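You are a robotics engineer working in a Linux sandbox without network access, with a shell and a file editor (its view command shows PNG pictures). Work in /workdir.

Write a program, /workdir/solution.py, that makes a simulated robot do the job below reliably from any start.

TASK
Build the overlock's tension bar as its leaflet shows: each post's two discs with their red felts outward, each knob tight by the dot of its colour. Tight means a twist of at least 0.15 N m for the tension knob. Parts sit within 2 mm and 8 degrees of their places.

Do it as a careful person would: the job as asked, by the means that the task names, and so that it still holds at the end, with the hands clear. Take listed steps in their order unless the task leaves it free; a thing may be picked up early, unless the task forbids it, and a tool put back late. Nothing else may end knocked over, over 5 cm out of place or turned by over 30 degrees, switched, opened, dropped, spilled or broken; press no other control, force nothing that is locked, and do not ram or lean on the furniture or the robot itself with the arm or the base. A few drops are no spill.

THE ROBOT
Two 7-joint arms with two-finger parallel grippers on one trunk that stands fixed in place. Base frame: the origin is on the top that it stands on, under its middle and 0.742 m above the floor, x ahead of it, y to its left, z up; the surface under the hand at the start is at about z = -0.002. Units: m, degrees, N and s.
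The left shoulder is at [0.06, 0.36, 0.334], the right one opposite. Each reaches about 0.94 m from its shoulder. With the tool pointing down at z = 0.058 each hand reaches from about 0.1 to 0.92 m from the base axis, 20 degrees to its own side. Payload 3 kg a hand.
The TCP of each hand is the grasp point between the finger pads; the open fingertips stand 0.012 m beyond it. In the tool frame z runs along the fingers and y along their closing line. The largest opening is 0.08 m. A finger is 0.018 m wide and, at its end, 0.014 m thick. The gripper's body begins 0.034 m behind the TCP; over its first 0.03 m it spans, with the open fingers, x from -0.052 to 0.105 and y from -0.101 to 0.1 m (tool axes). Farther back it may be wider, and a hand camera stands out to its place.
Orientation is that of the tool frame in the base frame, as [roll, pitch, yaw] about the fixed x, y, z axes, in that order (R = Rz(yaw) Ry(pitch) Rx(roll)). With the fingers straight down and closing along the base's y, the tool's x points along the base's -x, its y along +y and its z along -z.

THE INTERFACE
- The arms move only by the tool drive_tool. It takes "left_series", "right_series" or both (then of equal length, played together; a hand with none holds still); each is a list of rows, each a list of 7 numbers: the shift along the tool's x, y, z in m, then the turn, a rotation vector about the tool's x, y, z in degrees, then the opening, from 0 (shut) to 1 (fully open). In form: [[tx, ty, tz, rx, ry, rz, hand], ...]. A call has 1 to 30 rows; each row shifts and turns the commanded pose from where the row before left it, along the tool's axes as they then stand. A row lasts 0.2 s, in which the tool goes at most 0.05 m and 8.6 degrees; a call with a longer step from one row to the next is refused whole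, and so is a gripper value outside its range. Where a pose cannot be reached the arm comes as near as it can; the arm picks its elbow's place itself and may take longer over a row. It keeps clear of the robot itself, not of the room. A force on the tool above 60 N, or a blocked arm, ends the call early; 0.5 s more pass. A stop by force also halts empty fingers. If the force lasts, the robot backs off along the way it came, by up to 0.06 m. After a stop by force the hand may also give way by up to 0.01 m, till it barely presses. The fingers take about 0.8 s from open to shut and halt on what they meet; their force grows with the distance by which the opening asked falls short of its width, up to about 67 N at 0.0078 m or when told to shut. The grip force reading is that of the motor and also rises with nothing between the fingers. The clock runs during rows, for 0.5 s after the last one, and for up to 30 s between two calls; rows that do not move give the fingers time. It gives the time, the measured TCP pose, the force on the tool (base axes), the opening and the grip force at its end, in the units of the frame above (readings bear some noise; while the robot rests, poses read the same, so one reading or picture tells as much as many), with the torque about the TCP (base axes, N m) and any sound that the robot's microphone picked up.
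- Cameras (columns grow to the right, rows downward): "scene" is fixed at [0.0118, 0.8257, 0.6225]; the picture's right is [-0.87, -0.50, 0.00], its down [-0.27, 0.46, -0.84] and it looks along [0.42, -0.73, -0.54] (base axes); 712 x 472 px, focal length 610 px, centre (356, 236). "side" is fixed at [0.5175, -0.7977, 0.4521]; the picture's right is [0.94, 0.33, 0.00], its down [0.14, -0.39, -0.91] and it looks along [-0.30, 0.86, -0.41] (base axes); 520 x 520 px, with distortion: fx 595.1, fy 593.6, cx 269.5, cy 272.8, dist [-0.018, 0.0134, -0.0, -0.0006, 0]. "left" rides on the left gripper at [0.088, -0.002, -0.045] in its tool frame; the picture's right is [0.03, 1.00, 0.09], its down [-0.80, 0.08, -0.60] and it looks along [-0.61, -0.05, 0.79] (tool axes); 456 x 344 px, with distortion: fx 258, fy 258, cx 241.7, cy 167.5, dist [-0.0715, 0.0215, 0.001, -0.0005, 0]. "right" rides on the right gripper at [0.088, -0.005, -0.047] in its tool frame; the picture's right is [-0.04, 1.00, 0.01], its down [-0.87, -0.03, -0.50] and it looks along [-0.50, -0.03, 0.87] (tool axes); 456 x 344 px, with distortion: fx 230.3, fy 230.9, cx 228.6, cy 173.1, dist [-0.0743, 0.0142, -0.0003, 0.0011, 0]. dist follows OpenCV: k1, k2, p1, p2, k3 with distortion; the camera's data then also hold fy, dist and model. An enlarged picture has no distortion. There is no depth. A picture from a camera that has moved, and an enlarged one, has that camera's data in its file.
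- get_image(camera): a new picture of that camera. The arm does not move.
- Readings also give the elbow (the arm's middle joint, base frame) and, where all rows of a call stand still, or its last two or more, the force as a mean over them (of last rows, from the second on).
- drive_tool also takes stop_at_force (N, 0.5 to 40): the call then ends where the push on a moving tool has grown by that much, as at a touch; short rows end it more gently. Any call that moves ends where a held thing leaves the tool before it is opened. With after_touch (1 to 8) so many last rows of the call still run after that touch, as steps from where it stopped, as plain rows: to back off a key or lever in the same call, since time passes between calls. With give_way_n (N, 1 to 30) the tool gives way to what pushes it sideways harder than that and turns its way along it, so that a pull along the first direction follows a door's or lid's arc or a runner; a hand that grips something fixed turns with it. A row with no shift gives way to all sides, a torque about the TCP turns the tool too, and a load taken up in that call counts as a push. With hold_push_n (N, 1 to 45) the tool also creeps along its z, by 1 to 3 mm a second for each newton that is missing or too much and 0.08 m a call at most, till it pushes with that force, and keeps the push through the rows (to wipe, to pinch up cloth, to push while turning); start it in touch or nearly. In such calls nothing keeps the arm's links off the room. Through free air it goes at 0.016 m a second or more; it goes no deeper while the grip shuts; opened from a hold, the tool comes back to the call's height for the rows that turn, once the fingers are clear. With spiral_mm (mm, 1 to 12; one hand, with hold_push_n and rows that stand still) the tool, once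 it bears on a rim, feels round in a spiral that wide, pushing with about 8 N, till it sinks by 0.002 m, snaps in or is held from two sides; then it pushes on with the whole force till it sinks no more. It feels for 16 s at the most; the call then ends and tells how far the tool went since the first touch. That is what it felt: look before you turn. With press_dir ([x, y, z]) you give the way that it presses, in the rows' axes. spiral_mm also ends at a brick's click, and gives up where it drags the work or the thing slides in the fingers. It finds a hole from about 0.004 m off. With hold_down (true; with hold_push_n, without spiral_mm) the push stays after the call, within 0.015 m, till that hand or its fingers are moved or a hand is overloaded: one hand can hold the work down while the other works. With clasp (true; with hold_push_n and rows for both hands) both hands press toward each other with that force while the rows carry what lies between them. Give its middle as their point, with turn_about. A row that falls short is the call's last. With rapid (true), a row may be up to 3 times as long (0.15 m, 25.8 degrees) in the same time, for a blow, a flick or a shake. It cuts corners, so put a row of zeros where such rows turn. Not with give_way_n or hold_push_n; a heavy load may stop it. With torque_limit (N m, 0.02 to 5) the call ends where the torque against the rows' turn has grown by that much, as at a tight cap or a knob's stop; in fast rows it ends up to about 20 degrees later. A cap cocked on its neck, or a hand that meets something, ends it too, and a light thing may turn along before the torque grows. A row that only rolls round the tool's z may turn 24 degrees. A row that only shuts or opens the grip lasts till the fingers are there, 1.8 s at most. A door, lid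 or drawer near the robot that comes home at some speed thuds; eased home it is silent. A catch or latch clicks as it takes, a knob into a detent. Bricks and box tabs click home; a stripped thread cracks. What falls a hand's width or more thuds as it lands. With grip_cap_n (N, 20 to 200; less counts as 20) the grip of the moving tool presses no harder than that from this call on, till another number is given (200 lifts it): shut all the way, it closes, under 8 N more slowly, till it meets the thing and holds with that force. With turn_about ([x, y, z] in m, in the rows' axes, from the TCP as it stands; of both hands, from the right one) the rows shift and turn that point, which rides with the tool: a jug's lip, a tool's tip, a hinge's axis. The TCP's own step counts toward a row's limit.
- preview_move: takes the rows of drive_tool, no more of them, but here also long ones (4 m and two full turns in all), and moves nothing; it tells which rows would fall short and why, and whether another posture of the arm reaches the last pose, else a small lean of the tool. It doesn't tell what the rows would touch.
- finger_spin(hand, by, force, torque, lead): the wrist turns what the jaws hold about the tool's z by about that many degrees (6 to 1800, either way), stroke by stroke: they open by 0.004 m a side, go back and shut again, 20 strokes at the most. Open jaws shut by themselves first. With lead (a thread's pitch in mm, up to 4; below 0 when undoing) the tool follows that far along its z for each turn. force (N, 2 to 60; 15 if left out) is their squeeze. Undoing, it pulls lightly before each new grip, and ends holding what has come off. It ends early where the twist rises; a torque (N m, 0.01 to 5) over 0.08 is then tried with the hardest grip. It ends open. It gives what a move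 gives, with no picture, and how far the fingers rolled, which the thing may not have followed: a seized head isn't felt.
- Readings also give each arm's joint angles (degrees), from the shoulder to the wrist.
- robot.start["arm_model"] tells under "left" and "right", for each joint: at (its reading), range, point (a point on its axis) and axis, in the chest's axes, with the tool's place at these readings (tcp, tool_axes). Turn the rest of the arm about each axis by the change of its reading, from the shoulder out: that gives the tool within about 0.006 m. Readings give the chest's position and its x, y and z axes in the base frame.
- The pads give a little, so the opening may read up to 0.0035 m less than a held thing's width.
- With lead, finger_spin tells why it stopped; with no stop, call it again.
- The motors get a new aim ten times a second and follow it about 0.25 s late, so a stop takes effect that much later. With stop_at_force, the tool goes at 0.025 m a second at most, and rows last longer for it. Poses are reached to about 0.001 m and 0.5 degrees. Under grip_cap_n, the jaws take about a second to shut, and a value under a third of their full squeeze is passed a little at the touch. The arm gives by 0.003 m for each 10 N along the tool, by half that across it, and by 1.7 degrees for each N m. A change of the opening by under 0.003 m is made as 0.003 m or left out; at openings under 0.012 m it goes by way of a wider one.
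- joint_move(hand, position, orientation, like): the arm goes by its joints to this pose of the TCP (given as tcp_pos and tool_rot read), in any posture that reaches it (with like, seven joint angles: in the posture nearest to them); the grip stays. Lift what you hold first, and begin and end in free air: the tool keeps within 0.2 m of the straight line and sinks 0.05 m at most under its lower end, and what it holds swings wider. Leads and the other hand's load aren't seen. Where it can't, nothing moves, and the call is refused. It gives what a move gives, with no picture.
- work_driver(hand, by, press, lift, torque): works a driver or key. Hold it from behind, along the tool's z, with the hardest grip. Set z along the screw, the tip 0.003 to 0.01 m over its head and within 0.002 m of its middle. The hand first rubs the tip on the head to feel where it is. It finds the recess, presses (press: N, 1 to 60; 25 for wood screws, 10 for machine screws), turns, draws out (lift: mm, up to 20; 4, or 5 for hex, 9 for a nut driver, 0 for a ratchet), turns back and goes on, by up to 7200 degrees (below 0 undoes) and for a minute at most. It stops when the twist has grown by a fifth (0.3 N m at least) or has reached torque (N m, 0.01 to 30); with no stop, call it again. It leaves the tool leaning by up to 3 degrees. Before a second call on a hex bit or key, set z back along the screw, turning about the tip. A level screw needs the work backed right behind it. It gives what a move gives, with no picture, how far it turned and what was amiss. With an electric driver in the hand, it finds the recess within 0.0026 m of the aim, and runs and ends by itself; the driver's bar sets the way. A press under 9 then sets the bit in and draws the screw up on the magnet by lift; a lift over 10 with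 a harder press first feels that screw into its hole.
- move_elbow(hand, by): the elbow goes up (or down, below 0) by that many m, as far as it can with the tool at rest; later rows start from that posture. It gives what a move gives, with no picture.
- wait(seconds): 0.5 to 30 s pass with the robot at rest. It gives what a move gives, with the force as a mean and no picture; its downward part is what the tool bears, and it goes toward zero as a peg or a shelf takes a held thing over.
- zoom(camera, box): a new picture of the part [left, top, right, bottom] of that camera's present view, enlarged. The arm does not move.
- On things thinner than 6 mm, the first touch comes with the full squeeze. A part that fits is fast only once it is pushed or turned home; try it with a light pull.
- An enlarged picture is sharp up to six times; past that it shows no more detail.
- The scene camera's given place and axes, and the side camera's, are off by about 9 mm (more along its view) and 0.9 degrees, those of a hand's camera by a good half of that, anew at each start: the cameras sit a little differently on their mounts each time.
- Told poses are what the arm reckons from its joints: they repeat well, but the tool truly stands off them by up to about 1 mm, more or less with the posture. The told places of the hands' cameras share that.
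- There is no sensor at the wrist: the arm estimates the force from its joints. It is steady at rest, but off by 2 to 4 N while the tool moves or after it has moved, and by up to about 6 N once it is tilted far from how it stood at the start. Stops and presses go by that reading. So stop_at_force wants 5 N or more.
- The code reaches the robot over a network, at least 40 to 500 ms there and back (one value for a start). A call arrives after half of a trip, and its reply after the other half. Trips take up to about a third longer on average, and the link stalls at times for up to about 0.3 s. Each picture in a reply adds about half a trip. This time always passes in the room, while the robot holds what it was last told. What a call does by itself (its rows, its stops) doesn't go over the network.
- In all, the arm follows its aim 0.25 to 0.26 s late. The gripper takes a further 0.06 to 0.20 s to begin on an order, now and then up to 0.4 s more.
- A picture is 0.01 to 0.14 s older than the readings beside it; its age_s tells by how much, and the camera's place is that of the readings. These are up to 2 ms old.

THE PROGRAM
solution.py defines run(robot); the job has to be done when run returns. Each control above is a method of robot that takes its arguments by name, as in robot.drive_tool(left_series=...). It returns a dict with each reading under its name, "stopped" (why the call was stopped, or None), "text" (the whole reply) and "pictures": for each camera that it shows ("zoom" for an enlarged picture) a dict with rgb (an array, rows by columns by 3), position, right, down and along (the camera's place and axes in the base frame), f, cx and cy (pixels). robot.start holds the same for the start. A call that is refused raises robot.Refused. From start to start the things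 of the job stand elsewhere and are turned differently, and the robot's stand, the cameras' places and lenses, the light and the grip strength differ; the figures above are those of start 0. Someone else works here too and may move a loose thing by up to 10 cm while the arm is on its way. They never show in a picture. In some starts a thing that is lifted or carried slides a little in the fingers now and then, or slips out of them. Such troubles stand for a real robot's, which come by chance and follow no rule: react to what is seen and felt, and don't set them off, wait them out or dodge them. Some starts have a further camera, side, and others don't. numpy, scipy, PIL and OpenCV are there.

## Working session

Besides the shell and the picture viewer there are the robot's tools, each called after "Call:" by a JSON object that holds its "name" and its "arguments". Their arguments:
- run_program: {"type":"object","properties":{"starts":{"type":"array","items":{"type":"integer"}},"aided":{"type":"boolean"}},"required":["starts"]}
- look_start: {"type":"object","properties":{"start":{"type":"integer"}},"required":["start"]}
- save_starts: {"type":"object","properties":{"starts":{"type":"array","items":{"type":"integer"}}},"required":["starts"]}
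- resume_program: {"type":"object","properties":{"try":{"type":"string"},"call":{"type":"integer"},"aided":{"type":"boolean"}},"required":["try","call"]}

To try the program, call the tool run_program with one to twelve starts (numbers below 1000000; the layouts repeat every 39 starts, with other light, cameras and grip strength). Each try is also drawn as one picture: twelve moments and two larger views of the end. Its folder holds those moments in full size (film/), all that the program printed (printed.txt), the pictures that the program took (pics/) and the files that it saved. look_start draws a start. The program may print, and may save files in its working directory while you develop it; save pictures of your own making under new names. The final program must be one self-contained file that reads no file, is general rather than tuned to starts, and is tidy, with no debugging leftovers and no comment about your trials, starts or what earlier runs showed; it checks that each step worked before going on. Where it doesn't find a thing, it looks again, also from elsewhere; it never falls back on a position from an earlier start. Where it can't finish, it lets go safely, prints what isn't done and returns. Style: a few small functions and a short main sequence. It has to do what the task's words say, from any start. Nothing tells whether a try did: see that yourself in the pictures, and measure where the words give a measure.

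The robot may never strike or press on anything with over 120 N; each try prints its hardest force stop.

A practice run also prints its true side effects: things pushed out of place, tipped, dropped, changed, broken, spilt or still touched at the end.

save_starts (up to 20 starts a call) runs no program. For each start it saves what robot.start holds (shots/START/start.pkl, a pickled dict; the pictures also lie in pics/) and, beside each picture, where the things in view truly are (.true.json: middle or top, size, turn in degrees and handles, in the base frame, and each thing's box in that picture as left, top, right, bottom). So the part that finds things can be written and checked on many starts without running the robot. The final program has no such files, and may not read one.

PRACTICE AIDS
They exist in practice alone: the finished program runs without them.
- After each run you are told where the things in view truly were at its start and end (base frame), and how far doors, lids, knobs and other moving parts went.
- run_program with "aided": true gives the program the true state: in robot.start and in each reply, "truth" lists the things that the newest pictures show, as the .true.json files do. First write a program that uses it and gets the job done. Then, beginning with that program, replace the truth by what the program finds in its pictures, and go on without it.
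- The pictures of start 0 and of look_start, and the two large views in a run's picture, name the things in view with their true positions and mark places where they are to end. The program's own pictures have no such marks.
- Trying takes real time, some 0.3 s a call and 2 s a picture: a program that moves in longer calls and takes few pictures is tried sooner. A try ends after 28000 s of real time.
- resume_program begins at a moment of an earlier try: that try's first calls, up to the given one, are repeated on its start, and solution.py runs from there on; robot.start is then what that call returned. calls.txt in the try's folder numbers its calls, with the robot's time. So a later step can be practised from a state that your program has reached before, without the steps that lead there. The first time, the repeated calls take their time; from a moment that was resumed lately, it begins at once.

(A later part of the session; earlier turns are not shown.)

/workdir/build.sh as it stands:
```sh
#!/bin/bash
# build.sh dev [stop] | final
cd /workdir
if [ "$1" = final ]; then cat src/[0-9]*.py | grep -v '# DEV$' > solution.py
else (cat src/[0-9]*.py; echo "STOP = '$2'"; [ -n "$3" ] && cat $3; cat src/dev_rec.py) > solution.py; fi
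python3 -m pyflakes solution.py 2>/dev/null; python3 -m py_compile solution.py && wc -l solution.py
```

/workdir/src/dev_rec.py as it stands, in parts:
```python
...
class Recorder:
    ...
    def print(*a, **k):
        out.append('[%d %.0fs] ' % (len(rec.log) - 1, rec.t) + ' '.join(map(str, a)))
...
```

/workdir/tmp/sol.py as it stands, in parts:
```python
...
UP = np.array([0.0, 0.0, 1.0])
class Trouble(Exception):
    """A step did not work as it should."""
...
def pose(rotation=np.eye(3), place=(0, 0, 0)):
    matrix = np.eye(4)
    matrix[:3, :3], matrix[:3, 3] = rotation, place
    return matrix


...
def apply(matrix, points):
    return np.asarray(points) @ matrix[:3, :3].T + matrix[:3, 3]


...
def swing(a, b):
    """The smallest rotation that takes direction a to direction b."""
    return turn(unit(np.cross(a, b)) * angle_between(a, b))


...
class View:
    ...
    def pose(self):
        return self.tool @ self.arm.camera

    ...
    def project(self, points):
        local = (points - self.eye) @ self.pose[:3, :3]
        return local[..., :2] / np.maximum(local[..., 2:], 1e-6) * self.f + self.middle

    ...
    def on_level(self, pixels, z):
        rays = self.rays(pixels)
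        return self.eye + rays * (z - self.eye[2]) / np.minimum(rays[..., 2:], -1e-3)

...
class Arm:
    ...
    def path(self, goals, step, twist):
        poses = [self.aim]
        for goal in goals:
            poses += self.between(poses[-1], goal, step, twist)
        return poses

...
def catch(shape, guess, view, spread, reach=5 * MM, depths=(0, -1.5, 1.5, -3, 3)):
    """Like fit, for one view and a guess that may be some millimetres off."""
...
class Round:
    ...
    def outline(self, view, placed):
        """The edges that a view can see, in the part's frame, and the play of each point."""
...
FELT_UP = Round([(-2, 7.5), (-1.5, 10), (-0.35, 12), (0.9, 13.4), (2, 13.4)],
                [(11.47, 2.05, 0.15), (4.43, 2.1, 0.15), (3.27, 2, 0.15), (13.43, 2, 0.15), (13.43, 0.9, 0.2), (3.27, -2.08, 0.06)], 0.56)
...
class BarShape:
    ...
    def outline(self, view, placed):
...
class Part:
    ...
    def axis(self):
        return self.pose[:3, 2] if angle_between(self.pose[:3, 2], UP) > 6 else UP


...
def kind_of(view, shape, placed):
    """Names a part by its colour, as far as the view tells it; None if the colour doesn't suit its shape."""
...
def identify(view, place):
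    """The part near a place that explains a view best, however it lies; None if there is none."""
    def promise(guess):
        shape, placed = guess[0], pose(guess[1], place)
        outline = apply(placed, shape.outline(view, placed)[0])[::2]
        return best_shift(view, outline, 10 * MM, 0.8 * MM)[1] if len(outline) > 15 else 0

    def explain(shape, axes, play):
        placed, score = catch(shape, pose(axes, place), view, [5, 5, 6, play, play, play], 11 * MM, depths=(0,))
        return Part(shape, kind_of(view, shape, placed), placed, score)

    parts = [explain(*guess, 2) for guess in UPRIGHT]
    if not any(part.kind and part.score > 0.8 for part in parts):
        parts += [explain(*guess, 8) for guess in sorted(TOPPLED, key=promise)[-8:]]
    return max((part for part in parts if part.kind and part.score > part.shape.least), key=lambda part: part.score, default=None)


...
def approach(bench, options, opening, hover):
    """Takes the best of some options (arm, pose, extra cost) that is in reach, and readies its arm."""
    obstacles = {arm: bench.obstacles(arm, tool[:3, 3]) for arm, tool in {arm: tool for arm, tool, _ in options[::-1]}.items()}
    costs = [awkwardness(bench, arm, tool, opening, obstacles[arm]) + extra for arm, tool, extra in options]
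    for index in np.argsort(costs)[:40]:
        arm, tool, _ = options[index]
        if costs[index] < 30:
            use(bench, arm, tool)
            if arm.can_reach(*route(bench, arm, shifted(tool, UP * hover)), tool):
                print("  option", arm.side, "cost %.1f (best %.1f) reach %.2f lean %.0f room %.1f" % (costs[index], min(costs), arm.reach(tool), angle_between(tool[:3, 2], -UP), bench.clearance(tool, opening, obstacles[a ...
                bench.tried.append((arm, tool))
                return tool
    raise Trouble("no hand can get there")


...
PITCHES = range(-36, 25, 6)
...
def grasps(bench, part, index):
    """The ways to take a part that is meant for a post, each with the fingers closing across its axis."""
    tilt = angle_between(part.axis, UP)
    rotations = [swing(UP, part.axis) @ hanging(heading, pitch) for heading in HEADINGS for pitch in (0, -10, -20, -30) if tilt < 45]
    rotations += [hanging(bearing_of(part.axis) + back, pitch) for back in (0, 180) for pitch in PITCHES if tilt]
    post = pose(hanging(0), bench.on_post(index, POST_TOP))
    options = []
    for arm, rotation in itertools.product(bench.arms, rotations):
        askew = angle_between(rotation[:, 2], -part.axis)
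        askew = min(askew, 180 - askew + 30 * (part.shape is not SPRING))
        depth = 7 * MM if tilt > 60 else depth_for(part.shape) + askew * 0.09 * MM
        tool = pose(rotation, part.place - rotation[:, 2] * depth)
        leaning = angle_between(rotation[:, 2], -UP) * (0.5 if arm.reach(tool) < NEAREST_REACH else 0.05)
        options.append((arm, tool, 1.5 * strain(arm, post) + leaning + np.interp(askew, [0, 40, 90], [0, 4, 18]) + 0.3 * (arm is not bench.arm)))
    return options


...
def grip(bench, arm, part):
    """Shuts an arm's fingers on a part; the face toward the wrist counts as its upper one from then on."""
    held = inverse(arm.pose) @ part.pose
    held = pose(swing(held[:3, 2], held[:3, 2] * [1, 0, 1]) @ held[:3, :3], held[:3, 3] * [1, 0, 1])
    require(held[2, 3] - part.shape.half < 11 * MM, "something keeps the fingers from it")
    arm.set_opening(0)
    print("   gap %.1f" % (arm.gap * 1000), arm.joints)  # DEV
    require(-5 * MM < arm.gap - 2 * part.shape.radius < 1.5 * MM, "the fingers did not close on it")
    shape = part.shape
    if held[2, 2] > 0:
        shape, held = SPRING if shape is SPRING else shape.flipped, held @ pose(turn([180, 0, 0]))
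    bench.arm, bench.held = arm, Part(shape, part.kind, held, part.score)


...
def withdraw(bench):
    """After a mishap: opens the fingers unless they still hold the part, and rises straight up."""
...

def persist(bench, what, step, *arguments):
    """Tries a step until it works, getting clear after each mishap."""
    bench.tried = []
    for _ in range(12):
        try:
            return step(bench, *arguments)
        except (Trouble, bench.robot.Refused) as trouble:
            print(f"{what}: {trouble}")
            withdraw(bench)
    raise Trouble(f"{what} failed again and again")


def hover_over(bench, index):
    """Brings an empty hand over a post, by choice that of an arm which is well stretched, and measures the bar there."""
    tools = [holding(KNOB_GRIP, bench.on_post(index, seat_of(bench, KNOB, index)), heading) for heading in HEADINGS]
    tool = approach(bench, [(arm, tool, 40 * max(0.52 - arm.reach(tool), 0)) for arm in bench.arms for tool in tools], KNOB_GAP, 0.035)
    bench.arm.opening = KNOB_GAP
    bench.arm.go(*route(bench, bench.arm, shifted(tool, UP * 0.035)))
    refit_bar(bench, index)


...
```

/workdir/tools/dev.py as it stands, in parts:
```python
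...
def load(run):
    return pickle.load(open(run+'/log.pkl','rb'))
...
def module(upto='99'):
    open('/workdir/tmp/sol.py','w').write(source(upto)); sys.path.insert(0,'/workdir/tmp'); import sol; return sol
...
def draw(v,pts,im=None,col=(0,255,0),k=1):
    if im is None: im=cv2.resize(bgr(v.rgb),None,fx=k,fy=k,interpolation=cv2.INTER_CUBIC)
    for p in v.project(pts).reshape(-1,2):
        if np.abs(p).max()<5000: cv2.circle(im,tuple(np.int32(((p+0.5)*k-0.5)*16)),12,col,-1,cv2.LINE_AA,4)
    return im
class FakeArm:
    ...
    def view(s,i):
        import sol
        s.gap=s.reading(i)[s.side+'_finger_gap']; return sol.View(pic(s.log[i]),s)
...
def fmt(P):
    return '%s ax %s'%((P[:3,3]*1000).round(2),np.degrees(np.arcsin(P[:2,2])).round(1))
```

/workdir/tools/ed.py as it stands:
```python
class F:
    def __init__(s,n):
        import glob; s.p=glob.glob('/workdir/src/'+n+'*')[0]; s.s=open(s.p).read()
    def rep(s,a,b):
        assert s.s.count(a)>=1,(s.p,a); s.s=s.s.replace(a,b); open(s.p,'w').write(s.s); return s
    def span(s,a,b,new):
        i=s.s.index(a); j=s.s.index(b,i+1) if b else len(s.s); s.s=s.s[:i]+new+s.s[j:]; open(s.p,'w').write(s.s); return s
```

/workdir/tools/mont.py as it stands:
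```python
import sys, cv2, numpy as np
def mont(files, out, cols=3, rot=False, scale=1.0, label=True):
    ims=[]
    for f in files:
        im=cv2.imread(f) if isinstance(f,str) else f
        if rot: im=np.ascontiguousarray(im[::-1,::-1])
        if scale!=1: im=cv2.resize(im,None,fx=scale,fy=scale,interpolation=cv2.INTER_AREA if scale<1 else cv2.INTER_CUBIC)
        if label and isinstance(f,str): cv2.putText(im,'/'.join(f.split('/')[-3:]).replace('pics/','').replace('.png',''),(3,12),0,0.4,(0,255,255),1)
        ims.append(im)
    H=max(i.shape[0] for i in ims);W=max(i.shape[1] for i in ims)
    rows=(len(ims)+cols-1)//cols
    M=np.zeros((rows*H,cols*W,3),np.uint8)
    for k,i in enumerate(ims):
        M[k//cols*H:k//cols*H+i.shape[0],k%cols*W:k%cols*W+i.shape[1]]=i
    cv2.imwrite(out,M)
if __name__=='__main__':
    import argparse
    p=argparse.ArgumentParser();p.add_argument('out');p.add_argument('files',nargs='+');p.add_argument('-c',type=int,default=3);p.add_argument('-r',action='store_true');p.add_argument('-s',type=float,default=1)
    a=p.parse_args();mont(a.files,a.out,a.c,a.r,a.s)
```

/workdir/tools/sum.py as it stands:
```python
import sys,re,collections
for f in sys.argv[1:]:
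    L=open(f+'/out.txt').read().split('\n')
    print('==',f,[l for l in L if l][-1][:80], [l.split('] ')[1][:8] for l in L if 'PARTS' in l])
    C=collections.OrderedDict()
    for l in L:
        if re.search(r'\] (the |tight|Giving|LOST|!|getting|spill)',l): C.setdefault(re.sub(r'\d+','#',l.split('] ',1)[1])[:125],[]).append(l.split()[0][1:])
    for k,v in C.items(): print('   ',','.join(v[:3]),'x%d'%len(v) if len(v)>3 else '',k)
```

```bash
cd /workdir && python3 - <<'E'
import sys; sys.path.insert(0,'tools')
from dev import *
sol=module()
log=load('runs/031_start9'); kept=pickle.load(open('runs/031_start9/kept.pkl','rb'))
ims=[]
for i,p in ((212,[245.4,147.25,13.13]),):
    side=log[i][1]['camera']; arm=FakeArm(log,side); arm.camera,arm.white=kept[side]; v=arm.view(i)
    print(v.eye)
    for z in (0.008,0.002,-0.004):
        place=v.on_level(v.project(np.array(p)/1000),z)
        P,s=sol.catch(sol.FELT_UP,sol.pose(place=place),v,[5,5,6,2,2,2],0.011,depths=(0,)); print(fmt(P),s,sol.kind_of(v,sol.FELT_UP,P))
        ims.append(draw(v,sol.apply(P,sol.FELT_UP.outline(v,P)[0][:,0]),k=2))
mont(ims,'tmp/a.png',3)
E
```

```text
[0.299 0.08  0.37 ]
[241.31 150.94  -1.82] ax [-0.7  0.4] 0.7799850873141314 disc
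[241.14 151.12  -2.72] ax [-0.5 -0. ] 0.800615369795952 disc
[241.06 151.22  -3.21] ax [-0.3 -0.3] 0.8019781153561524 disc
```

View /workdir/tmp/a.png

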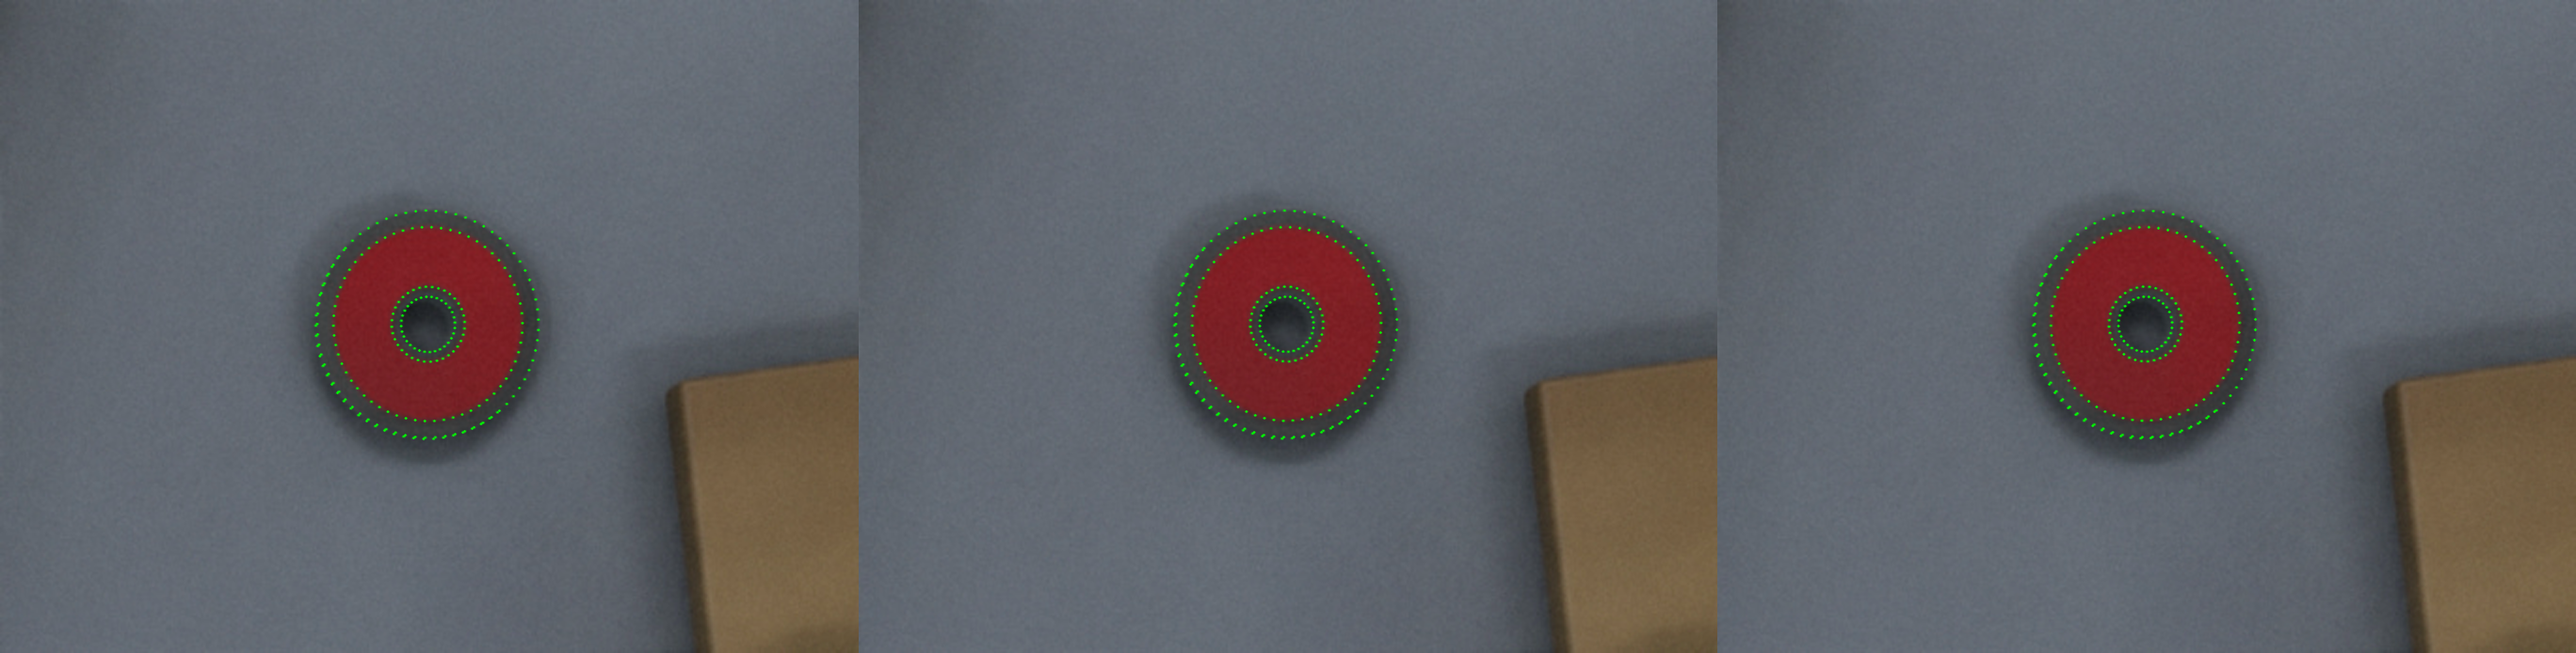

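```bash
cd /workdir && python3 - <<'E'
import sys; sys.path.insert(0,'tools')
from ed import F
F('40').rep('''    return max((part for part in parts if part.kind and part.score > part.shape.least), key=lambda part: part.score, default=None)''',
'''    parts = [part for part in parts if part.kind and part.score > part.shape.least]
    return max(parts, key=lambda part: part.score + 0.05 * (part.axis is UP), default=None)''')
F('50').rep('''    raise Trouble("no hand can get there")''','''    bench.tried.append(options[0][:2])
    raise Trouble("no hand can get there")''')
f=F('70')
f.rep('''    """The ways to take a part that is meant for a post, each with the fingers closing across its axis."""''','''    """The ways to take a part that is meant for a post: across its axis or, where it lies on its side, by its ends."""''')
f.rep('''for back in (0, 180) for pitch in PITCHES if tilt]''','''for back in range(0, 360, 90 if tilt > 75 else 180) for pitch in PITCHES if tilt]''')
f.rep('''    held = pose(swing(held[:3, 2], held[:3, 2] * [1, 0, 1]) @ held[:3, :3], held[:3, 3] * [1, 0, 1])
''','''    free, half_width = ([0, 1, 0], part.shape.half) if abs(held[1, 2]) > 0.7 else ([1, 0, 1], part.shape.radius)
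    held = pose(swing(held[:3, 2], held[:3, 2] * free) @ held[:3, :3], held[:3, 3] * [1, 0, 1])
''')
f.rep("arm.gap - 2 * part.shape.radius < 1.5","arm.gap - 2 * half_width < 1.5")
f.span("def persist","def hover_over",'''def persist(bench, what, step, *arguments):
    """Tries a step until it works, getting clear after each mishap; a hard knock uses up much of its patience."""
    bench.tried, patience = [], 12
    while patience > 0:
        try:
            return step(bench, *arguments)
        except (Trouble, bench.robot.Refused) as trouble:
            print(f"{what}: {trouble}")
            patience -= 6 if "passed its limit" in str(trouble) else 1
            withdraw(bench)
    raise Trouble(f"{what} failed again and again")


''')
E
./build.sh dev x
```

```text
1377 solution.py
```

Call:
{"name": "run_program", "arguments": {"starts": [3,7,8,10,11,12,13,14,15,19], "aided": true}}

```text
start 3: the program ran to its end; ended at 1330 s after 651 calls; force stops 0; side effects: none; picture: runs/032_start3/film.png
truly, at the start (base frame, m): tension bar middle [0.25, 0.09, 0.028], turned 6.0 degrees; tension disc middle [0.352, -0.217, 0.016], turned -91.0 degrees; tension disc middle [0.442, -0.222, 0.016], turned -83.0 degrees; needle spring middle [0.226, 0.269, 0.013], turned -43.0 degrees; tension disc middle [0.439, -0.274, 0.016], turned -99.0 degrees; tension disc middle [0.349, -0.269, 0.016], turned -101.0 degrees; needle spring middle [0.347, 0.314, 0.013], turned -96.0 degrees; tension disc middle [0.346, -0.321, 0.016], turned 85.0 degrees; tension disc middle [0.436, -0.326, 0.016], turned -109.0 degrees; looper spring middle [0.372, 0.178, 0.013], turned -53.0 degrees; tension disc middle [0.433, -0.377, 0.016], turned 89.0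 degrees; tension disc middle [0.343, -0.373, 0.016], turned 107.0 degrees; looper spring middle [0.3, -0.418, 0.005], turned 57.0 degrees; tension knob middle [0.409, 0.23, 0.015], turned 148.0 degrees; tension knob middle [0.348, 0.223, 0.015], turned 23.0 degrees; tension knob middle [0.292, 0.281, 0.015], turned 51.0 degrees
truly, at the end (base frame, m): tension bar middle [0.25, 0.088, 0.028], turned 6.0 degrees; tension disc middle [0.157, 0.081, 0.029], turned -81.0 degrees; tension disc middle [0.28, 0.094, 0.033], turned -32.0 degrees; needle spring middle [0.219, 0.087, 0.043], turned -63.0 degrees; tension disc middle [0.281, 0.094, 0.029], turned -62.0 degrees; tension disc middle [0.219, 0.088, 0.033], turned -169.0 degrees; needle spring middle [0.157, 0.082, 0.043], turned -120.0 degrees; tension disc middle [0.218, 0.088, 0.029], turned -27.0 degrees; tension disc middle [0.341, 0.1, 0.033], turned -44.0 degrees; looper spring middle [0.28, 0.094, 0.043], turned -62.0 degrees; tension disc middle [0.341, 0.1, 0.029], turned 158.0 degrees; tension disc middle [0.157, 0.081, 0.033], turned -7.0 degrees; looper spring middle [0.341, 0.101, 0.043], turned -17.0 degrees; tension knob middle [0.157, 0.081, 0.06], turned -147.0 degrees; tension knob middle [0.218, 0.087, 0.06], turned 106.0 degrees; tension knob middle [0.28, 0.094, 0.06], turned 127.0 degrees
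real 2169 s [651 1330s] DONE

start 7: the program ran to its end; ended at 694 s after 591 calls; force stops 0; side effects: none; picture: runs/032_start7/film.png
truly, at the start (base frame, m): tension bar middle [0.249, 0.087, 0.024], turned -83.0 degrees; tension disc middle [0.236, 0.466, 0.013], turned 62.0 degrees; tension disc middle [0.324, 0.444, 0.013], turned 83.0 degrees; needle spring middle [0.302, -0.179, 0.01], turned -63.0 degrees; tension disc middle [0.311, 0.394, 0.013], turned 98.0 degrees; tension disc middle [0.223, 0.416, 0.013], turned -123.0 degrees; needle spring middle [0.317, -0.088, 0.002], turned -90.0 degrees; tension disc middle [0.21, 0.366, 0.013], turned 65.0 degrees; tension disc middle [0.297, 0.343, 0.013], turned 86.0 degrees; looper spring middle [0.272, -0.103, 0.002], turned -107.0 degrees; tension disc middle [0.283, 0.293, 0.013], turned 67.0 degrees; tension disc middle [0.196, 0.316, 0.013], turned -108.0 degrees; looper spring middle [0.405, -0.149, 0.01], turned 27.0 degrees; tension knob middle [0.445, -0.123, 0.011], turned -54.0 degrees; tension knob middle [0.345, -0.146, 0.011], turned 3.0 degrees; tension knob middle [0.452, -0.286, 0.011], turned -138.0 degrees
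truly, at the end (base frame, m): tension bar middle [0.249, 0.087, 0.024], turned -83.0 degrees; tension disc middle [0.264, -0.005, 0.026], turned -156.0 degrees; tension disc middle [0.323, 0.443, 0.013], turned 83.0 degrees; needle spring middle [0.302, -0.179, 0.01], turned -63.0 degrees; tension disc middle [0.248, 0.118, 0.026], turned 16.0 degrees; tension disc middle [0.247, 0.117, 0.03], turned 69.0 degrees; needle spring middle [0.317, -0.088, 0.002], turned -90.0 degrees; tension disc middle [0.256, 0.056, 0.026], turned -95.0 degrees; tension disc middle [0.24, 0.179, 0.03], turned 155.0 degrees; looper spring middle [0.272, -0.103, 0.002], turned -107.0 degrees; tension disc middle [0.24, 0.179, 0.026], turned 134.0 degrees; tension disc middle [0.415, 0.06, -0.004], turned 142.0 degrees; looper spring middle [0.405, -0.149, 0.01], turned 27.0 degrees; tension knob middle [0.445, -0.123, 0.011], turned -54.0 degrees; tension knob middle [0.345, -0.146, 0.011], turned 3.0 degrees; tension knob middle [0.452, -0.286, 0.011], turned -138.0 degrees
real 864 s [591 694s] FAILED

start 8: the program ran to its end; ended at 452 s after 328 calls; force stops 1, the hardest at 60 N; side effects: none; picture: runs/032_start8/film.png
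truly, at the start (base frame, m): tension bar middle [0.211, 0.11, 0.027], turned -82.0 degrees; tension disc middle [0.216, 0.483, 0.015], turned 68.0 degrees; tension disc middle [0.303, 0.465, 0.015], turned -105.0 degrees; needle spring middle [0.264, -0.286, 0.012], turned -75.0 degrees; tension disc middle [0.293, 0.414, 0.015], turned 83.0 degrees; tension disc middle [0.205, 0.432, 0.015], turned 94.0 degrees; needle spring middle [0.361, -0.248, 0.012], turned 161.0 degrees; tension disc middle [0.194, 0.381, 0.015], turned -110.0 degrees; tension disc middle [0.282, 0.363, 0.015], turned 83.0 degrees; looper spring middle [0.263, -0.204, 0.012], turned 105.0 degrees; tension disc middle [0.271, 0.311, 0.015], turned -128.0 degrees; tension disc middle [0.183, 0.33, 0.015], turned 69.0 degrees; looper spring middle [0.258, -0.143, 0.012], turned 63.0 degrees; tension knob middle [0.435, -0.24, 0.014], turned 141.0 degrees; tension knob middle [0.441, -0.097, 0.006], turned -89.0 degrees; tension knob middle [0.424, -0.284, 0.014], turned 87.0 degrees
truly, at the end (base frame, m): tension bar middle [0.211, 0.11, 0.027], turned -82.0 degrees; tension disc middle [0.216, 0.483, 0.015], turned 68.0 degrees; tension disc middle [0.303, 0.465, 0.015], turned -105.0 degrees; needle spring middle [0.264, -0.286, 0.012], turned -75.0 degrees; tension disc middle [0.353, 0.028, -0.002], turned 112.0 degrees; tension disc middle [0.205, 0.432, 0.015], turned 94.0 degrees; needle spring middle [0.361, -0.248, 0.012], turned 161.0 degrees; tension disc middle [0.194, 0.381, 0.015], turned -110.0 degrees; tension disc middle [0.282, 0.363, 0.015], turned 83.0 degrees; looper spring middle [0.263, -0.204, 0.012], turned 105.0 degrees; tension disc middle [0.271, 0.311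, 0.015], turned -128.0 degrees; tension disc middle [0.183, 0.33, 0.015], turned 69.0 degrees; looper spring middle [0.258, -0.143, 0.012], turned 63.0 degrees; tension knob middle [0.435, -0.24, 0.014], turned 141.0 degrees; tension knob middle [0.441, -0.097, 0.006], turned -89.0 degrees; tension knob middle [0.424, -0.284, 0.014], turned 87.0 degrees
real 492 s [328 452s] FAILED

start 10: the program ran to its end; ended at 1544 s after 690 calls; force stops 0; side effects: none; picture: runs/032_start10/film.png
truly, at the start (base frame, m): tension bar middle [0.423, 0.02, 0.023], turned -108.0 degrees; tension disc middle [0.429, 0.35, 0.011], turned 91.0 degrees; tension disc middle [0.518, 0.335, 0.011], turned 67.0 degrees; needle spring middle [0.245, -0.18, 0.008], turned 85.0 degrees; tension disc middle [0.509, 0.283, 0.011], turned 87.0 degrees; tension disc middle [0.42, 0.299, 0.011], turned 68.0 degrees; needle spring middle [0.258, -0.217, 0.008], turned 88.0 degrees; tension disc middle [0.411, 0.247, 0.011], turned 72.0 degrees; tension disc middle [0.5, 0.233, 0.011], turned 89.0 degrees; looper spring middle [0.303, -0.218, 0.008], turned 91.0 degrees; tension disc middle [0.492, 0.181, 0.011], turned -121.0 degrees; tension disc middle [0.402, 0.196, 0.011], turned -111.0 degrees; looper spring middle [0.434, -0.307, 0.0], turned 106.0 degrees; tension knob middle [0.418, -0.206, 0.01], turned -75.0 degrees; tension knob middle [0.35, -0.285, 0.01], turned -100.0 degrees; tension knob middle [0.346, -0.204, 0.01], turned -70.0 degrees
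truly, at the end (base frame, m): tension bar middle [0.424, 0.027, 0.023], turned -122.0 degrees; tension disc middle [0.476, 0.104, 0.024], turned 104.0 degrees; tension disc middle [0.41, -0.001, 0.028], turned 81.0 degrees; needle spring middle [0.443, 0.052, 0.038], turned 172.0 degrees; tension disc middle [0.377, -0.053, 0.024], turned 100.0 degrees; tension disc middle [0.444, 0.052, 0.028], turned 95.0 degrees; needle spring middle [0.476, 0.104, 0.038], turned 101.0 degrees; tension disc middle [0.41, -0.001, 0.024], turned 83.0 degrees; tension disc middle [0.377, -0.053, 0.028], turned 118.0 degrees; looper spring middle [0.378, -0.053, 0.038], turned 179.0 degrees; tension disc middle [0.444, 0.052, 0.024], turned -95.0 degrees; tension disc middle [0.476, 0.104, 0.028], turned -67.0 degrees; looper spring middle [0.41, 0.0, 0.038], turned -104.0 degrees; tension knob middle [0.476, 0.105, 0.055], turned 134.0 degrees; tension knob middle [0.443, 0.052, 0.055], turned 67.0 degrees; tension knob middle [0.41, 0.0, 0.055], turned 98.0 degrees
real 2424 s [690 1544s] DONE

start 11: the program ran to its end; ended at 1373 s after 688 calls; force stops 0; side effects: none; picture: runs/032_start11/film.png
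truly, at the start (base frame, m): tension bar middle [0.325, 0.014, 0.026], turned 95.0 degrees; tension disc middle [0.37, -0.168, 0.014], turned -75.0 degrees; tension disc middle [0.459, -0.158, 0.014], turned 80.0 degrees; needle spring middle [0.366, 0.337, 0.011], turned -161.0 degrees; tension disc middle [0.465, -0.209, 0.014], turned -88.0 degrees; tension disc middle [0.376, -0.22, 0.014], turned 89.0 degrees; needle spring middle [0.303, -0.228, 0.003], turned -45.0 degrees; tension disc middle [0.383, -0.272, 0.014], turned -101.0 degrees; tension disc middle [0.472, -0.261, 0.014], turned 103.0 degrees; looper spring middle [0.404, 0.31, 0.011], turned 100.0 degrees; tension disc middle [0.478, -0.312, 0.014], turned -99.0 degrees; tension disc middle [0.389, -0.323, 0.014], turned 101.0 degrees; looper spring middle [0.394, -0.366, 0.003], turned 31.0 degrees; tension knob middle [0.315, 0.326, 0.013], turned -22.0 degrees; tension knob middle [0.307, 0.365, 0.013], turned 10.0 degrees; tension knob middle [0.337, 0.278, 0.013], turned -26.0 degrees
truly, at the end (base frame, m): tension bar middle [0.33, 0.027, 0.026], turned 87.0 degrees; tension disc middle [0.321, -0.065, 0.027], turned 10.0 degrees; tension disc middle [0.333, 0.12, 0.031], turned -150.0 degrees; needle spring middle [0.325, -0.004, 0.041], turned -134.0 degrees; tension disc middle [0.328, 0.058, 0.027], turned -137.0 degrees; tension disc middle [0.32, -0.066, 0.031], turned 11.0 degrees; needle spring middle [0.321, -0.066, 0.041], turned -123.0 degrees; tension disc middle [0.325, -0.004, 0.027], turned -161.0 degrees; tension disc middle [0.328, 0.058, 0.031], turned -142.0 degrees; looper spring middle [0.332, 0.12, 0.041], turned 147.0 degrees; tension disc middle [0.333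, 0.12, 0.027], turned 33.0 degrees; tension disc middle [0.325, -0.004, 0.031], turned -128.0 degrees; looper spring middle [0.328, 0.058, 0.041], turned 162.0 degrees; tension knob middle [0.321, -0.066, 0.059], turned -54.0 degrees; tension knob middle [0.325, -0.004, 0.059], turned 164.0 degrees; tension knob middle [0.328, 0.058, 0.059], turned 148.0 degrees
real 2358 s [688 1373s] DONE

start 12: the program ran to its end; ended at 1572 s after 692 calls; force stops 0; side effects: none; picture: runs/032_start12/film.png
truly, at the start (base frame, m): tension bar middle [0.318, 0.05, 0.022], turned -16.0 degrees; tension disc middle [0.361, 0.331, 0.01], turned 64.0 degrees; tension disc middle [0.447, 0.304, 0.01], turned -122.0 degrees; needle spring middle [0.226, -0.273, 0.007], turned 100.0 degrees; tension disc middle [0.431, 0.254, 0.01], turned 71.0 degrees; tension disc middle [0.345, 0.281, 0.01], turned 67.0 degrees; needle spring middle [0.375, -0.234, 0.007], turned -87.0 degrees; tension disc middle [0.33, 0.231, 0.01], turned 85.0 degrees; tension disc middle [0.415, 0.204, 0.01], turned -123.0 degrees; looper spring middle [0.255, -0.225, 0.007], turned 90.0 degrees; tension disc middle [0.4, 0.154, 0.01], turned 62.0 degrees; tension disc middle [0.314, 0.182, 0.01], turned -107.0 degrees; looper spring middle [0.262, -0.178, 0.007], turned 50.0 degrees; tension knob middle [0.322, -0.397, 0.009], turned 49.0 degrees; tension knob middle [0.333, -0.202, 0.009], turned -144.0 degrees; tension knob middle [0.285, -0.312, 0.009], turned -73.0 degrees
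truly, at the end (base frame, m): tension bar middle [0.315, 0.048, 0.022], turned -17.0 degrees; tension disc middle [0.405, 0.024, 0.023], turned 33.0 degrees; tension disc middle [0.406, 0.025, 0.027], turned -174.0 degrees; needle spring middle [0.287, 0.06, 0.037], turned 112.0 degrees; tension disc middle [0.287, 0.06, 0.023], turned 69.0 degrees; tension disc middle [0.228, 0.078, 0.027], turned 35.0 degrees; needle spring middle [0.228, 0.078, 0.037], turned -30.0 degrees; tension disc middle [0.228, 0.078, 0.023], turned 52.0 degrees; tension disc middle [0.346, 0.042, 0.027], turned -156.0 degrees; looper spring middle [0.406, 0.025, 0.037], turned 94.0 degrees; tension disc middle [0.346, 0.042, 0.023], turned 30.0 degrees; tension disc middle [0.287, 0.06, 0.027], turned -129.0 degrees; looper spring middle [0.346, 0.042, 0.037], turned 62.0 degrees; tension knob middle [0.227, 0.078, 0.054], turned 0.0 degrees; tension knob middle [0.287, 0.06, 0.054], turned -47.0 degrees; tension knob middle [0.346, 0.042, 0.054], turned 20.0 degrees
real 2404 s [692 1572s] DONE

start 13: the program ran to its end; ended at 1412 s after 706 calls; force stops 0; side effects: none; picture: runs/032_start13/film.png
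truly, at the start (base frame, m): tension bar middle [0.288, 0.051, 0.021], turned -137.0 degrees; tension disc middle [0.216, 0.411, 0.009], turned -93.0 degrees; tension disc middle [0.305, 0.423, 0.009], turned 103.0 degrees; needle spring middle [0.316, -0.125, -0.002], turned 17.0 degrees; tension disc middle [0.312, 0.372, 0.009], turned -74.0 degrees; tension disc middle [0.223, 0.36, 0.009], turned -76.0 degrees; needle spring middle [0.492, -0.153, 0.006], turned 15.0 degrees; tension disc middle [0.229, 0.308, 0.009], turned -95.0 degrees; tension disc middle [0.318, 0.32, 0.009], turned -95.0 degrees; looper spring middle [0.364, -0.23, 0.006], turned 27.0 degrees; tension disc middle [0.326, 0.268, 0.009], turned 109.0 degrees; tension disc middle [0.236, 0.256, 0.009], turned 121.0 degrees; looper spring middle [0.49, -0.283, -0.002], turned -158.0 degrees; tension knob middle [0.517, -0.197, 0.008], turned -72.0 degrees; tension knob middle [0.438, -0.086, 0.008], turned 55.0 degrees; tension knob middle [0.487, -0.048, 0.008], turned -58.0 degrees
truly, at the end (base frame, m): tension bar middle [0.285, 0.052, 0.021], turned -139.0 degrees; tension disc middle [0.264, 0.03, 0.022], turned 10.0 degrees; tension disc middle [0.31, 0.07, 0.026], turned -125.0 degrees; needle spring middle [0.31, 0.07, 0.036], turned 71.0 degrees; tension disc middle [0.31, 0.07, 0.022], turned 88.0 degrees; tension disc middle [0.264, 0.029, 0.026], turned 56.0 degrees; needle spring middle [0.357, 0.11, 0.036], turned 115.0 degrees; tension disc middle [0.357, 0.11, 0.022], turned -99.0 degrees; tension disc middle [0.357, 0.111, 0.026], turned -83.0 degrees; looper spring middle [0.217, -0.012, 0.036], turned 38.0 degrees; tension disc middle [0.217, -0.012, 0.022],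 turned 137.0 degrees; tension disc middle [0.217, -0.012, 0.026], turned 104.0 degrees; looper spring middle [0.263, 0.029, 0.036], turned -87.0 degrees; tension knob middle [0.357, 0.11, 0.054], turned 120.0 degrees; tension knob middle [0.31, 0.07, 0.054], turned -158.0 degrees; tension knob middle [0.263, 0.029, 0.054], turned 134.0 degrees
real 2217 s [706 1412s] DONE

start 14: the program ran to its end; ended at 1437 s after 748 calls; force stops 0; side effects: none; picture: runs/032_start14/film.png
truly, at the start (base frame, m): tension bar middle [0.217, -0.094, 0.028], turned -179.0 degrees; tension disc middle [0.203, 0.346, 0.017], turned 71.0 degrees; tension disc middle [0.293, 0.343, 0.017], turned -81.0 degrees; needle spring middle [0.168, -0.209, 0.014], turned -138.0 degrees; tension disc middle [0.291, 0.291, 0.017], turned -107.0 degrees; tension disc middle [0.201, 0.294, 0.017], turned -103.0 degrees; needle spring middle [0.197, -0.232, 0.014], turned -74.0 degrees; tension disc middle [0.199, 0.242, 0.017], turned 77.0 degrees; tension disc middle [0.289, 0.239, 0.017], turned -64.0 degrees; looper spring middle [0.321, -0.187, 0.014], turned 151.0 degrees; tension disc middle [0.288, 0.187, 0.017], turned -96.0 degrees; tension disc middle [0.197, 0.19, 0.017], turned -95.0 degrees; looper spring middle [0.297, -0.25, 0.014], turned 11.0 degrees; tension knob middle [0.357, -0.23, 0.015], turned 40.0 degrees; tension knob middle [0.282, -0.213, 0.015], turned -133.0 degrees; tension knob middle [0.309, -0.349, 0.015], turned 134.0 degrees
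truly, at the end (base frame, m): tension bar middle [0.216, -0.087, 0.028], turned -180.0 degrees; tension disc middle [0.186, -0.091, 0.03], turned 10.0 degrees; tension disc middle [0.247, -0.09, 0.034], turned 23.0 degrees; needle spring middle [0.247, -0.09, 0.044], turned -109.0 degrees; tension disc middle [0.309, -0.09, 0.03], turned -137.0 degrees; tension disc middle [0.123, -0.091, 0.034], turned -104.0 degrees; needle spring middle [0.309, -0.091, 0.044], turned 2.0 degrees; tension disc middle [0.248, -0.091, 0.03], turned 92.0 degrees; tension disc middle [0.309, -0.09, 0.034], turned -93.0 degrees; looper spring middle [0.185, -0.091, 0.044], turned 165.0 degrees; tension disc middle [0.123, -0.091, 0.03], turned 40.0 degrees; tension disc middle [0.185, -0.091, 0.034], turned 52.0 degrees; looper spring middle [0.123, -0.091, 0.044], turned -94.0 degrees; tension knob middle [0.309, -0.09, 0.061], turned -166.0 degrees; tension knob middle [0.247, -0.09, 0.061], turned 2.0 degrees; tension knob middle [0.185, -0.09, 0.061], turned -104.0 degrees
real 2387 s [748 1437s] DONE

start 15: the program ran to its end; ended at 1337 s after 680 calls; force stops 0; side effects: none; picture: runs/032_start15/film.png
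truly, at the start (base frame, m): tension bar middle [0.302, -0.026, 0.022], turned 83.0 degrees; tension disc middle [0.287, -0.227, 0.011], turned -76.0 degrees; tension disc middle [0.376, -0.214, 0.011], turned -84.0 degrees; needle spring middle [0.337, 0.307, 0.008], turned 82.0 degrees; tension disc middle [0.383, -0.266, 0.011], turned -73.0 degrees; tension disc middle [0.294, -0.279, 0.011], turned -79.0 degrees; needle spring middle [0.303, 0.323, 0.008], turned 64.0 degrees; tension disc middle [0.302, -0.33, 0.011], turned -106.0 degrees; tension disc middle [0.391, -0.318, 0.011], turned 117.0 degrees; looper spring middle [0.423, 0.198, 0.008], turned -165.0 degrees; tension disc middle [0.398, -0.369, 0.011], turned -93.0 degrees; tension disc middle [0.309, -0.382, 0.011], turned -98.0 degrees; looper spring middle [0.426, 0.3, 0.008], turned -167.0 degrees; tension knob middle [0.388, 0.215, 0.009], turned -12.0 degrees; tension knob middle [0.46, -0.19, 0.001], turned 9.0 degrees; tension knob middle [0.405, -0.412, 0.001], turned 92.0 degrees
truly, at the end (base frame, m): tension bar middle [0.301, -0.025, 0.022], turned 83.0 degrees; tension disc middle [0.286, -0.117, 0.024], turned -144.0 degrees; tension disc middle [0.294, -0.056, 0.028], turned 15.0 degrees; needle spring middle [0.286, -0.117, 0.038], turned 105.0 degrees; tension disc middle [0.31, 0.068, 0.024], turned 63.0 degrees; tension disc middle [0.31, 0.068, 0.028], turned 33.0 degrees; needle spring middle [0.294, -0.056, 0.038], turned 115.0 degrees; tension disc middle [0.294, -0.055, 0.024], turned 8.0 degrees; tension disc middle [0.301, 0.006, 0.028], turned -118.0 degrees; looper spring middle [0.301, 0.006, 0.038], turned 66.0 degrees; tension disc middle [0.302, 0.006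, 0.024], turned 17.0 degrees; tension disc middle [0.286, -0.117, 0.028], turned -120.0 degrees; looper spring middle [0.31, 0.068, 0.037], turned -115.0 degrees; tension knob middle [0.286, -0.117, 0.055], turned -26.0 degrees; tension knob middle [0.294, -0.055, 0.055], turned -94.0 degrees; tension knob middle [0.302, 0.006, 0.055], turned -21.0 degrees
real 2103 s [680 1337s] DONE

start 19: the program ran to its end; ended at 1485 s after 678 calls; force stops 0; side effects: none; picture: runs/032_start19/film.png
truly, at the start (base frame, m): tension bar middle [0.25, 0.023, 0.021], turned 71.0 degrees; tension disc middle [0.24, 0.398, 0.01], turned -77.0 degrees; tension disc middle [0.33, 0.393, 0.01], turned 73.0 degrees; needle spring middle [0.271, -0.256, 0.007], turned 81.0 degrees; tension disc middle [0.326, 0.34, 0.01], turned 70.0 degrees; tension disc middle [0.237, 0.346, 0.01], turned -110.0 degrees; needle spring middle [0.184, -0.283, 0.007], turned -88.0 degrees; tension disc middle [0.233, 0.294, 0.01], turned 96.0 degrees; tension disc middle [0.324, 0.288, 0.01], turned 74.0 degrees; looper spring middle [0.219, -0.163, 0.007], turned -17.0 degrees; tension disc middle [0.321, 0.236, 0.01], turned 93.0 degrees; tension disc middle [0.231, 0.242, 0.01], turned 67.0 degrees; looper spring middle [0.161, -0.149, -0.001], turned -91.0 degrees; tension knob middle [0.323, -0.281, 0.008], turned 26.0 degrees; tension knob middle [0.339, -0.244, 0.008], turned -46.0 degrees; tension knob middle [0.296, -0.377, 0.005], turned 68.0 degrees
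truly, at the end (base frame, m): tension bar middle [0.245, 0.026, 0.021], turned 70.0 degrees; tension disc middle [0.232, -0.003, 0.023], turned 47.0 degrees; tension disc middle [0.275, 0.114, 0.027], turned 140.0 degrees; needle spring middle [0.231, -0.003, 0.037], turned 2.0 degrees; tension disc middle [0.275, 0.114, 0.023], turned 95.0 degrees; tension disc middle [0.253, 0.056, 0.027], turned -116.0 degrees; needle spring middle [0.21, -0.061, 0.037], turned -169.0 degrees; tension disc middle [0.254, 0.056, 0.023], turned 121.0 degrees; tension disc middle [0.21, -0.061, 0.027], turned 114.0 degrees; looper spring middle [0.253, 0.055, 0.037], turned 83.0 degrees; tension disc middle [0.209, -0.061, 0.023], turned 147.0 degrees; tension disc middle [0.232, -0.003, 0.027], turned 92.0 degrees; looper spring middle [0.275, 0.113, 0.037], turned -5.0 degrees; tension knob middle [0.21, -0.061, 0.054], turned -126.0 degrees; tension knob middle [0.232, -0.002, 0.054], turned -123.0 degrees; tension knob middle [0.253, 0.056, 0.054], turned 60.0 degrees
real 2354 s [678 1484s] DONE
```

```bash
cd /workdir && python3 tools/sum.py runs/032_*
```

```text
== runs/032_start10 [690 1544s] DONE ['PARTS 16']
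    138  the lower disc on the yellow post: it is not to be seen on its post
    177  the lower disc on the red post: it is not to be seen on its post
    242  the lower disc on the blue post: it does not go over the post
== runs/032_start11 [688 1373s] DONE ['PARTS 16']
    441  the white spring on the blue post: it is no longer where it was
== runs/032_start12 [692 1572s] DONE ['PARTS 16']
    163  the lower disc on the red post: it does not go over the post
    594  the green knob on the green post: it is no longer where it was
== runs/032_start13 [706 1412s] DONE ['PARTS 16']
    490  the white spring on the blue post: it does not go over the post
== runs/032_start14 [748 1437s] DONE ['PARTS 16']
    194,212  the lower disc on the green post: it does not go over the post
== runs/032_start15 [680 1337s] DONE ['PARTS 16']
== runs/032_start19 [678 1484s] DONE ['PARTS 16']
    567  the green knob on the green post: it lies differently
== runs/032_start3 [651 1330s] DONE ['PARTS 16']
== runs/032_start7 [591 694s] FAILED ['PARTS 16']
    192  the lower disc on the green post: it does not go over the post
    251  the lower disc on the blue post: it does not go over the post
    332  the upper disc on the red post: it does not go over the post
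    387,405,420 x11 the upper disc on the green post: it does not go over the post
    515  the upper disc on the green post: it caught on the post's end
    583  Giving up: the upper disc on the green post failed again and again. Not done: the upper disc on the green post, the upper dis
== runs/032_start8 [328 452s] FAILED ['PARTS 16']
    143,161,175 x12 the lower disc on the yellow post: it does not go over the post
    319  Giving up: the lower disc on the yellow post failed again and again. Not done: the lower disc on the yellow post, the lower d
```

```bash
cd /workdir && sed -n '/PARTS/,$p' runs/032_start8/out.txt | grep -v "spot" | cut -c1-260 | head -60
```

```text
[115 138s] PARTS 16 blue:0.93 disc:0.91 disc:0.93 disc:0.94 disc:0.95 disc:0.95 disc:0.96 disc:0.97 disc:0.99 gree:0.95 red :0.94 spri:0.87 spri:0.88 spri:0.92 whit:0.88 yell:0.96
[115 138s] MOUNT disc 0 dome
[116 138s]   option right cost 5.1 (best 5.1) reach 0.74 lean 20 room 11.0 [ 0.8069 73.2383  0.0214 90.    ]
[119 154s]    seen disc [293.47 414.17  15.92] ax [-0.3 -0.7] 0.87
[121 157s]    seen disc [293.79 414.12  16.56] ax [-0.1 -0.8] 0.93
[121 157s]    part [293.58 413.75  16.74] ax [ 0.1 -0.6] TRUE tension disc 0 [ 0.6 -0.2  1.7]
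[122 160s]    creep 14 [-0.28 -0.24 -0.22]
[123 162s]    creep 0 [-0.38  0.56 -0.32]
[124 163s]    gap 25.2 [ 61.3  66.4  15.9  68.7 -13.8  27.5 -13.2]
[126 165s]    held [ 0.08 -0.07  5.76] ax [-19.3   0.1] 0.75 on bar [-291.44  117.64   26.7 ] ax [ 0.9 -0.3]
[127 165s]   option right cost 3.8 (best 3.8) reach 0.59 lean 19 room 1.6 [  0.5802  75.6423   0.0345 172.338 ]
[131 172s]    bar [0.0811 0.1602 0.4433] [213.95 110.35  19.41] ax [ 0.1 -0. ] yaw -82.7 0.80
[132 172s]    held [-0.4  -0.03  6.  ] ax [-19.3  -0.3] 0.77 on bar [-93.68   0.57  71.97] ax [0.  0.4]
[133 177s]    creep 9 [0.62 1.81 0.48]
[134 178s]    creep 5 [-0.48 -0.89 -0.22]
[135 178s]    held [-0.77 -0.09  6.2 ] ax [-19.3  -0.1] 0.76 on bar [-92.35  -1.23  45.49] ax [0.3 0. ]
[136 180s]    creep 2 [-0.28  0.3  -0.08]
[137 181s]    settle [-0.28  0.3   2.12]
[138 183s]    settle [0.82 0.3  1.92]
[139 184s]    settle [ 0.12 -0.4   1.82]
[140 185s]    settle [ 0.12 -0.4   1.82]
[141 187s]    stop: stopped in row 5 (right hand): the force on the tool changed by as much as was asked; the commanded pose now lies on the row's line, as far along as t [205.5 202.7  65. ] [  34.6   39.5   37.2  117.3   -6.9   34.8 -100.3]
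[142 187s]    held [-1.17 -0.1   6.38] ax [-18.7  -0. ] 0.80 on bar [-93.63  -0.07  39.91] ax [0.6 0.5]
[143 189s]    stop: stopped in row 2 (right hand): the force on the tool changed by as much as was asked; the commanded pose now lies on the row's line, as far along as t [205.6 203.2  65. ] [  34.6   39.6   37.2  117.2   -7.    34.9 -100.2]
[143 189s]    down [ 0.34  1.17 29.85]
[143 189s] the lower disc on the yellow post: it does not go over the post
[144 191s] MOUNT disc 0 dome
[145 191s]   option right cost 4.3 (best 4.3) reach 0.64 lean 19 room 1.8 [  0.5826  75.6178   0.0351 217.3165]
[149 194s]    bar [-0.0425 -0.1682  0.1012] [214.05 110.13  19.67] ax [-0.  0.] yaw -82.6 0.89
[150 194s]    held [-1.65 -0.04  6.63] ax [-18.6  -0. ] 0.83 on bar [-92.54  -0.81  72.4 ] ax [-0.1  0.2]
[151 199s]    creep 9 [-0.16 -0.59 -0.55]
[152 200s]    creep 5 [-0.06  0.41  0.65]
[153 200s]    held [-1.66 -0.22  6.73] ax [-19.    0.5] 0.87 on bar [-93.69  -0.1   45.99] ax [0.6 0. ]
[154 202s]    creep 2 [-0.3  -0.45 -0.01]
[155 203s]    settle [-0.1   0.35  1.39]
[156 205s]    settle [-0.1   0.35  1.29]
[157 206s]    settle [-0.1   0.35  1.29]
[158 207s]    settle [ 0.2  -0.25  0.69]
[160 209s]    held [-1.52 -0.1   6.67] ax [-19.3   0.3] 0.83 on bar [-93.11   0.39  39.67] ax [ 0.1 -0.1]
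[161 211s]    stop: stopped in row 2 (right hand): the force on the tool changed by as much as was asked; the commanded pose now lies on the row's line, as far along as t [205.7 204.7  65.1] [  35.3   46.2   41.1  105.2  -22.    56.3 -131.1]
[161 211s]    down [ 0.66  0.15 29.72]
[161 211s] the lower disc on the yellow post: it does not go over the post
[162 213s] MOUNT disc 0 dome
[163 213s]   option right cost 4.3 (best 4.3) reach 0.52 lean 19 room 1.7 [ 0.5773 76.0486  0.0354 37.4194]
[167 219s]    bar [-0.3815  0.6839 -0.3254] [213.87 110.93  19.12] ax [ 0.  -0.1] yaw -82.5 0.84
[168 219s]    held [-1.6  -0.1   6.69] ax [-18.8   0.1] 0.79 on bar [-92.51   0.2   71.95] ax [ 0.3 -0.6]
[169 224s]    creep 9 [-0.05 -0.02 -0.67]
[170 225s]    creep 5 [0.05 0.08 0.53]
[171 225s]    held [-1.68 -0.15  6.74] ax [-18.9   0.1] 0.81 on bar [-93.17   0.17  45.89] ax [-0.2  0. ]
[172 227s]    creep 2 [0.25 0.21 0.01]
[173 229s]    stop: stopped in row 5 (right hand): the force on the tool changed by as much as was asked; the commanded pose now lies on the row's line, as far along as t [198.6 201.5  64.9] [108.4  33.3 -28.3 129.4   8.1   7.9  40.4]
[174 229s]    held [-1.55 -0.2   6.69] ax [-19.    0.4] 0.77 on bar [-93.45   0.13  40.  ] ax [-0.4 -0. ]
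[175 231s]    stop: stopped in row 2 (right hand): the force on the tool changed by as much as was asked; the commanded pose now lies on the row's line, as far along as t [198.6 201.7  64.9] [108.4  33.3 -28.3 129.3   8.1   8.   40.4]
[175 231s]    down [-0.14  0.71 29.82]
[175 231s] the lower disc on the yellow post: it does not go over the post
[176 233s] MOUNT disc 0 dome
[177 233s]   option right cost 6.0 (best 6.0) reach 0.58 lean 19 room 1.7 [  0.58    75.518    0.0351 157.5726]
[181 238s]    bar [-0.0291 -0.4168  0.1236] [213.62 110.43  19.39] ax [-0.1 -0. ] yaw -82.7 0.82
[182 238s]    held [-2.01 -0.12  6.93] ax [-18.5  -0.2] 0.81 on bar [-92.99  -0.91  71.9 ] ax [0.1 0.7]
[183 243s]    creep 9 [-0.03  0.73 -0.22]
```

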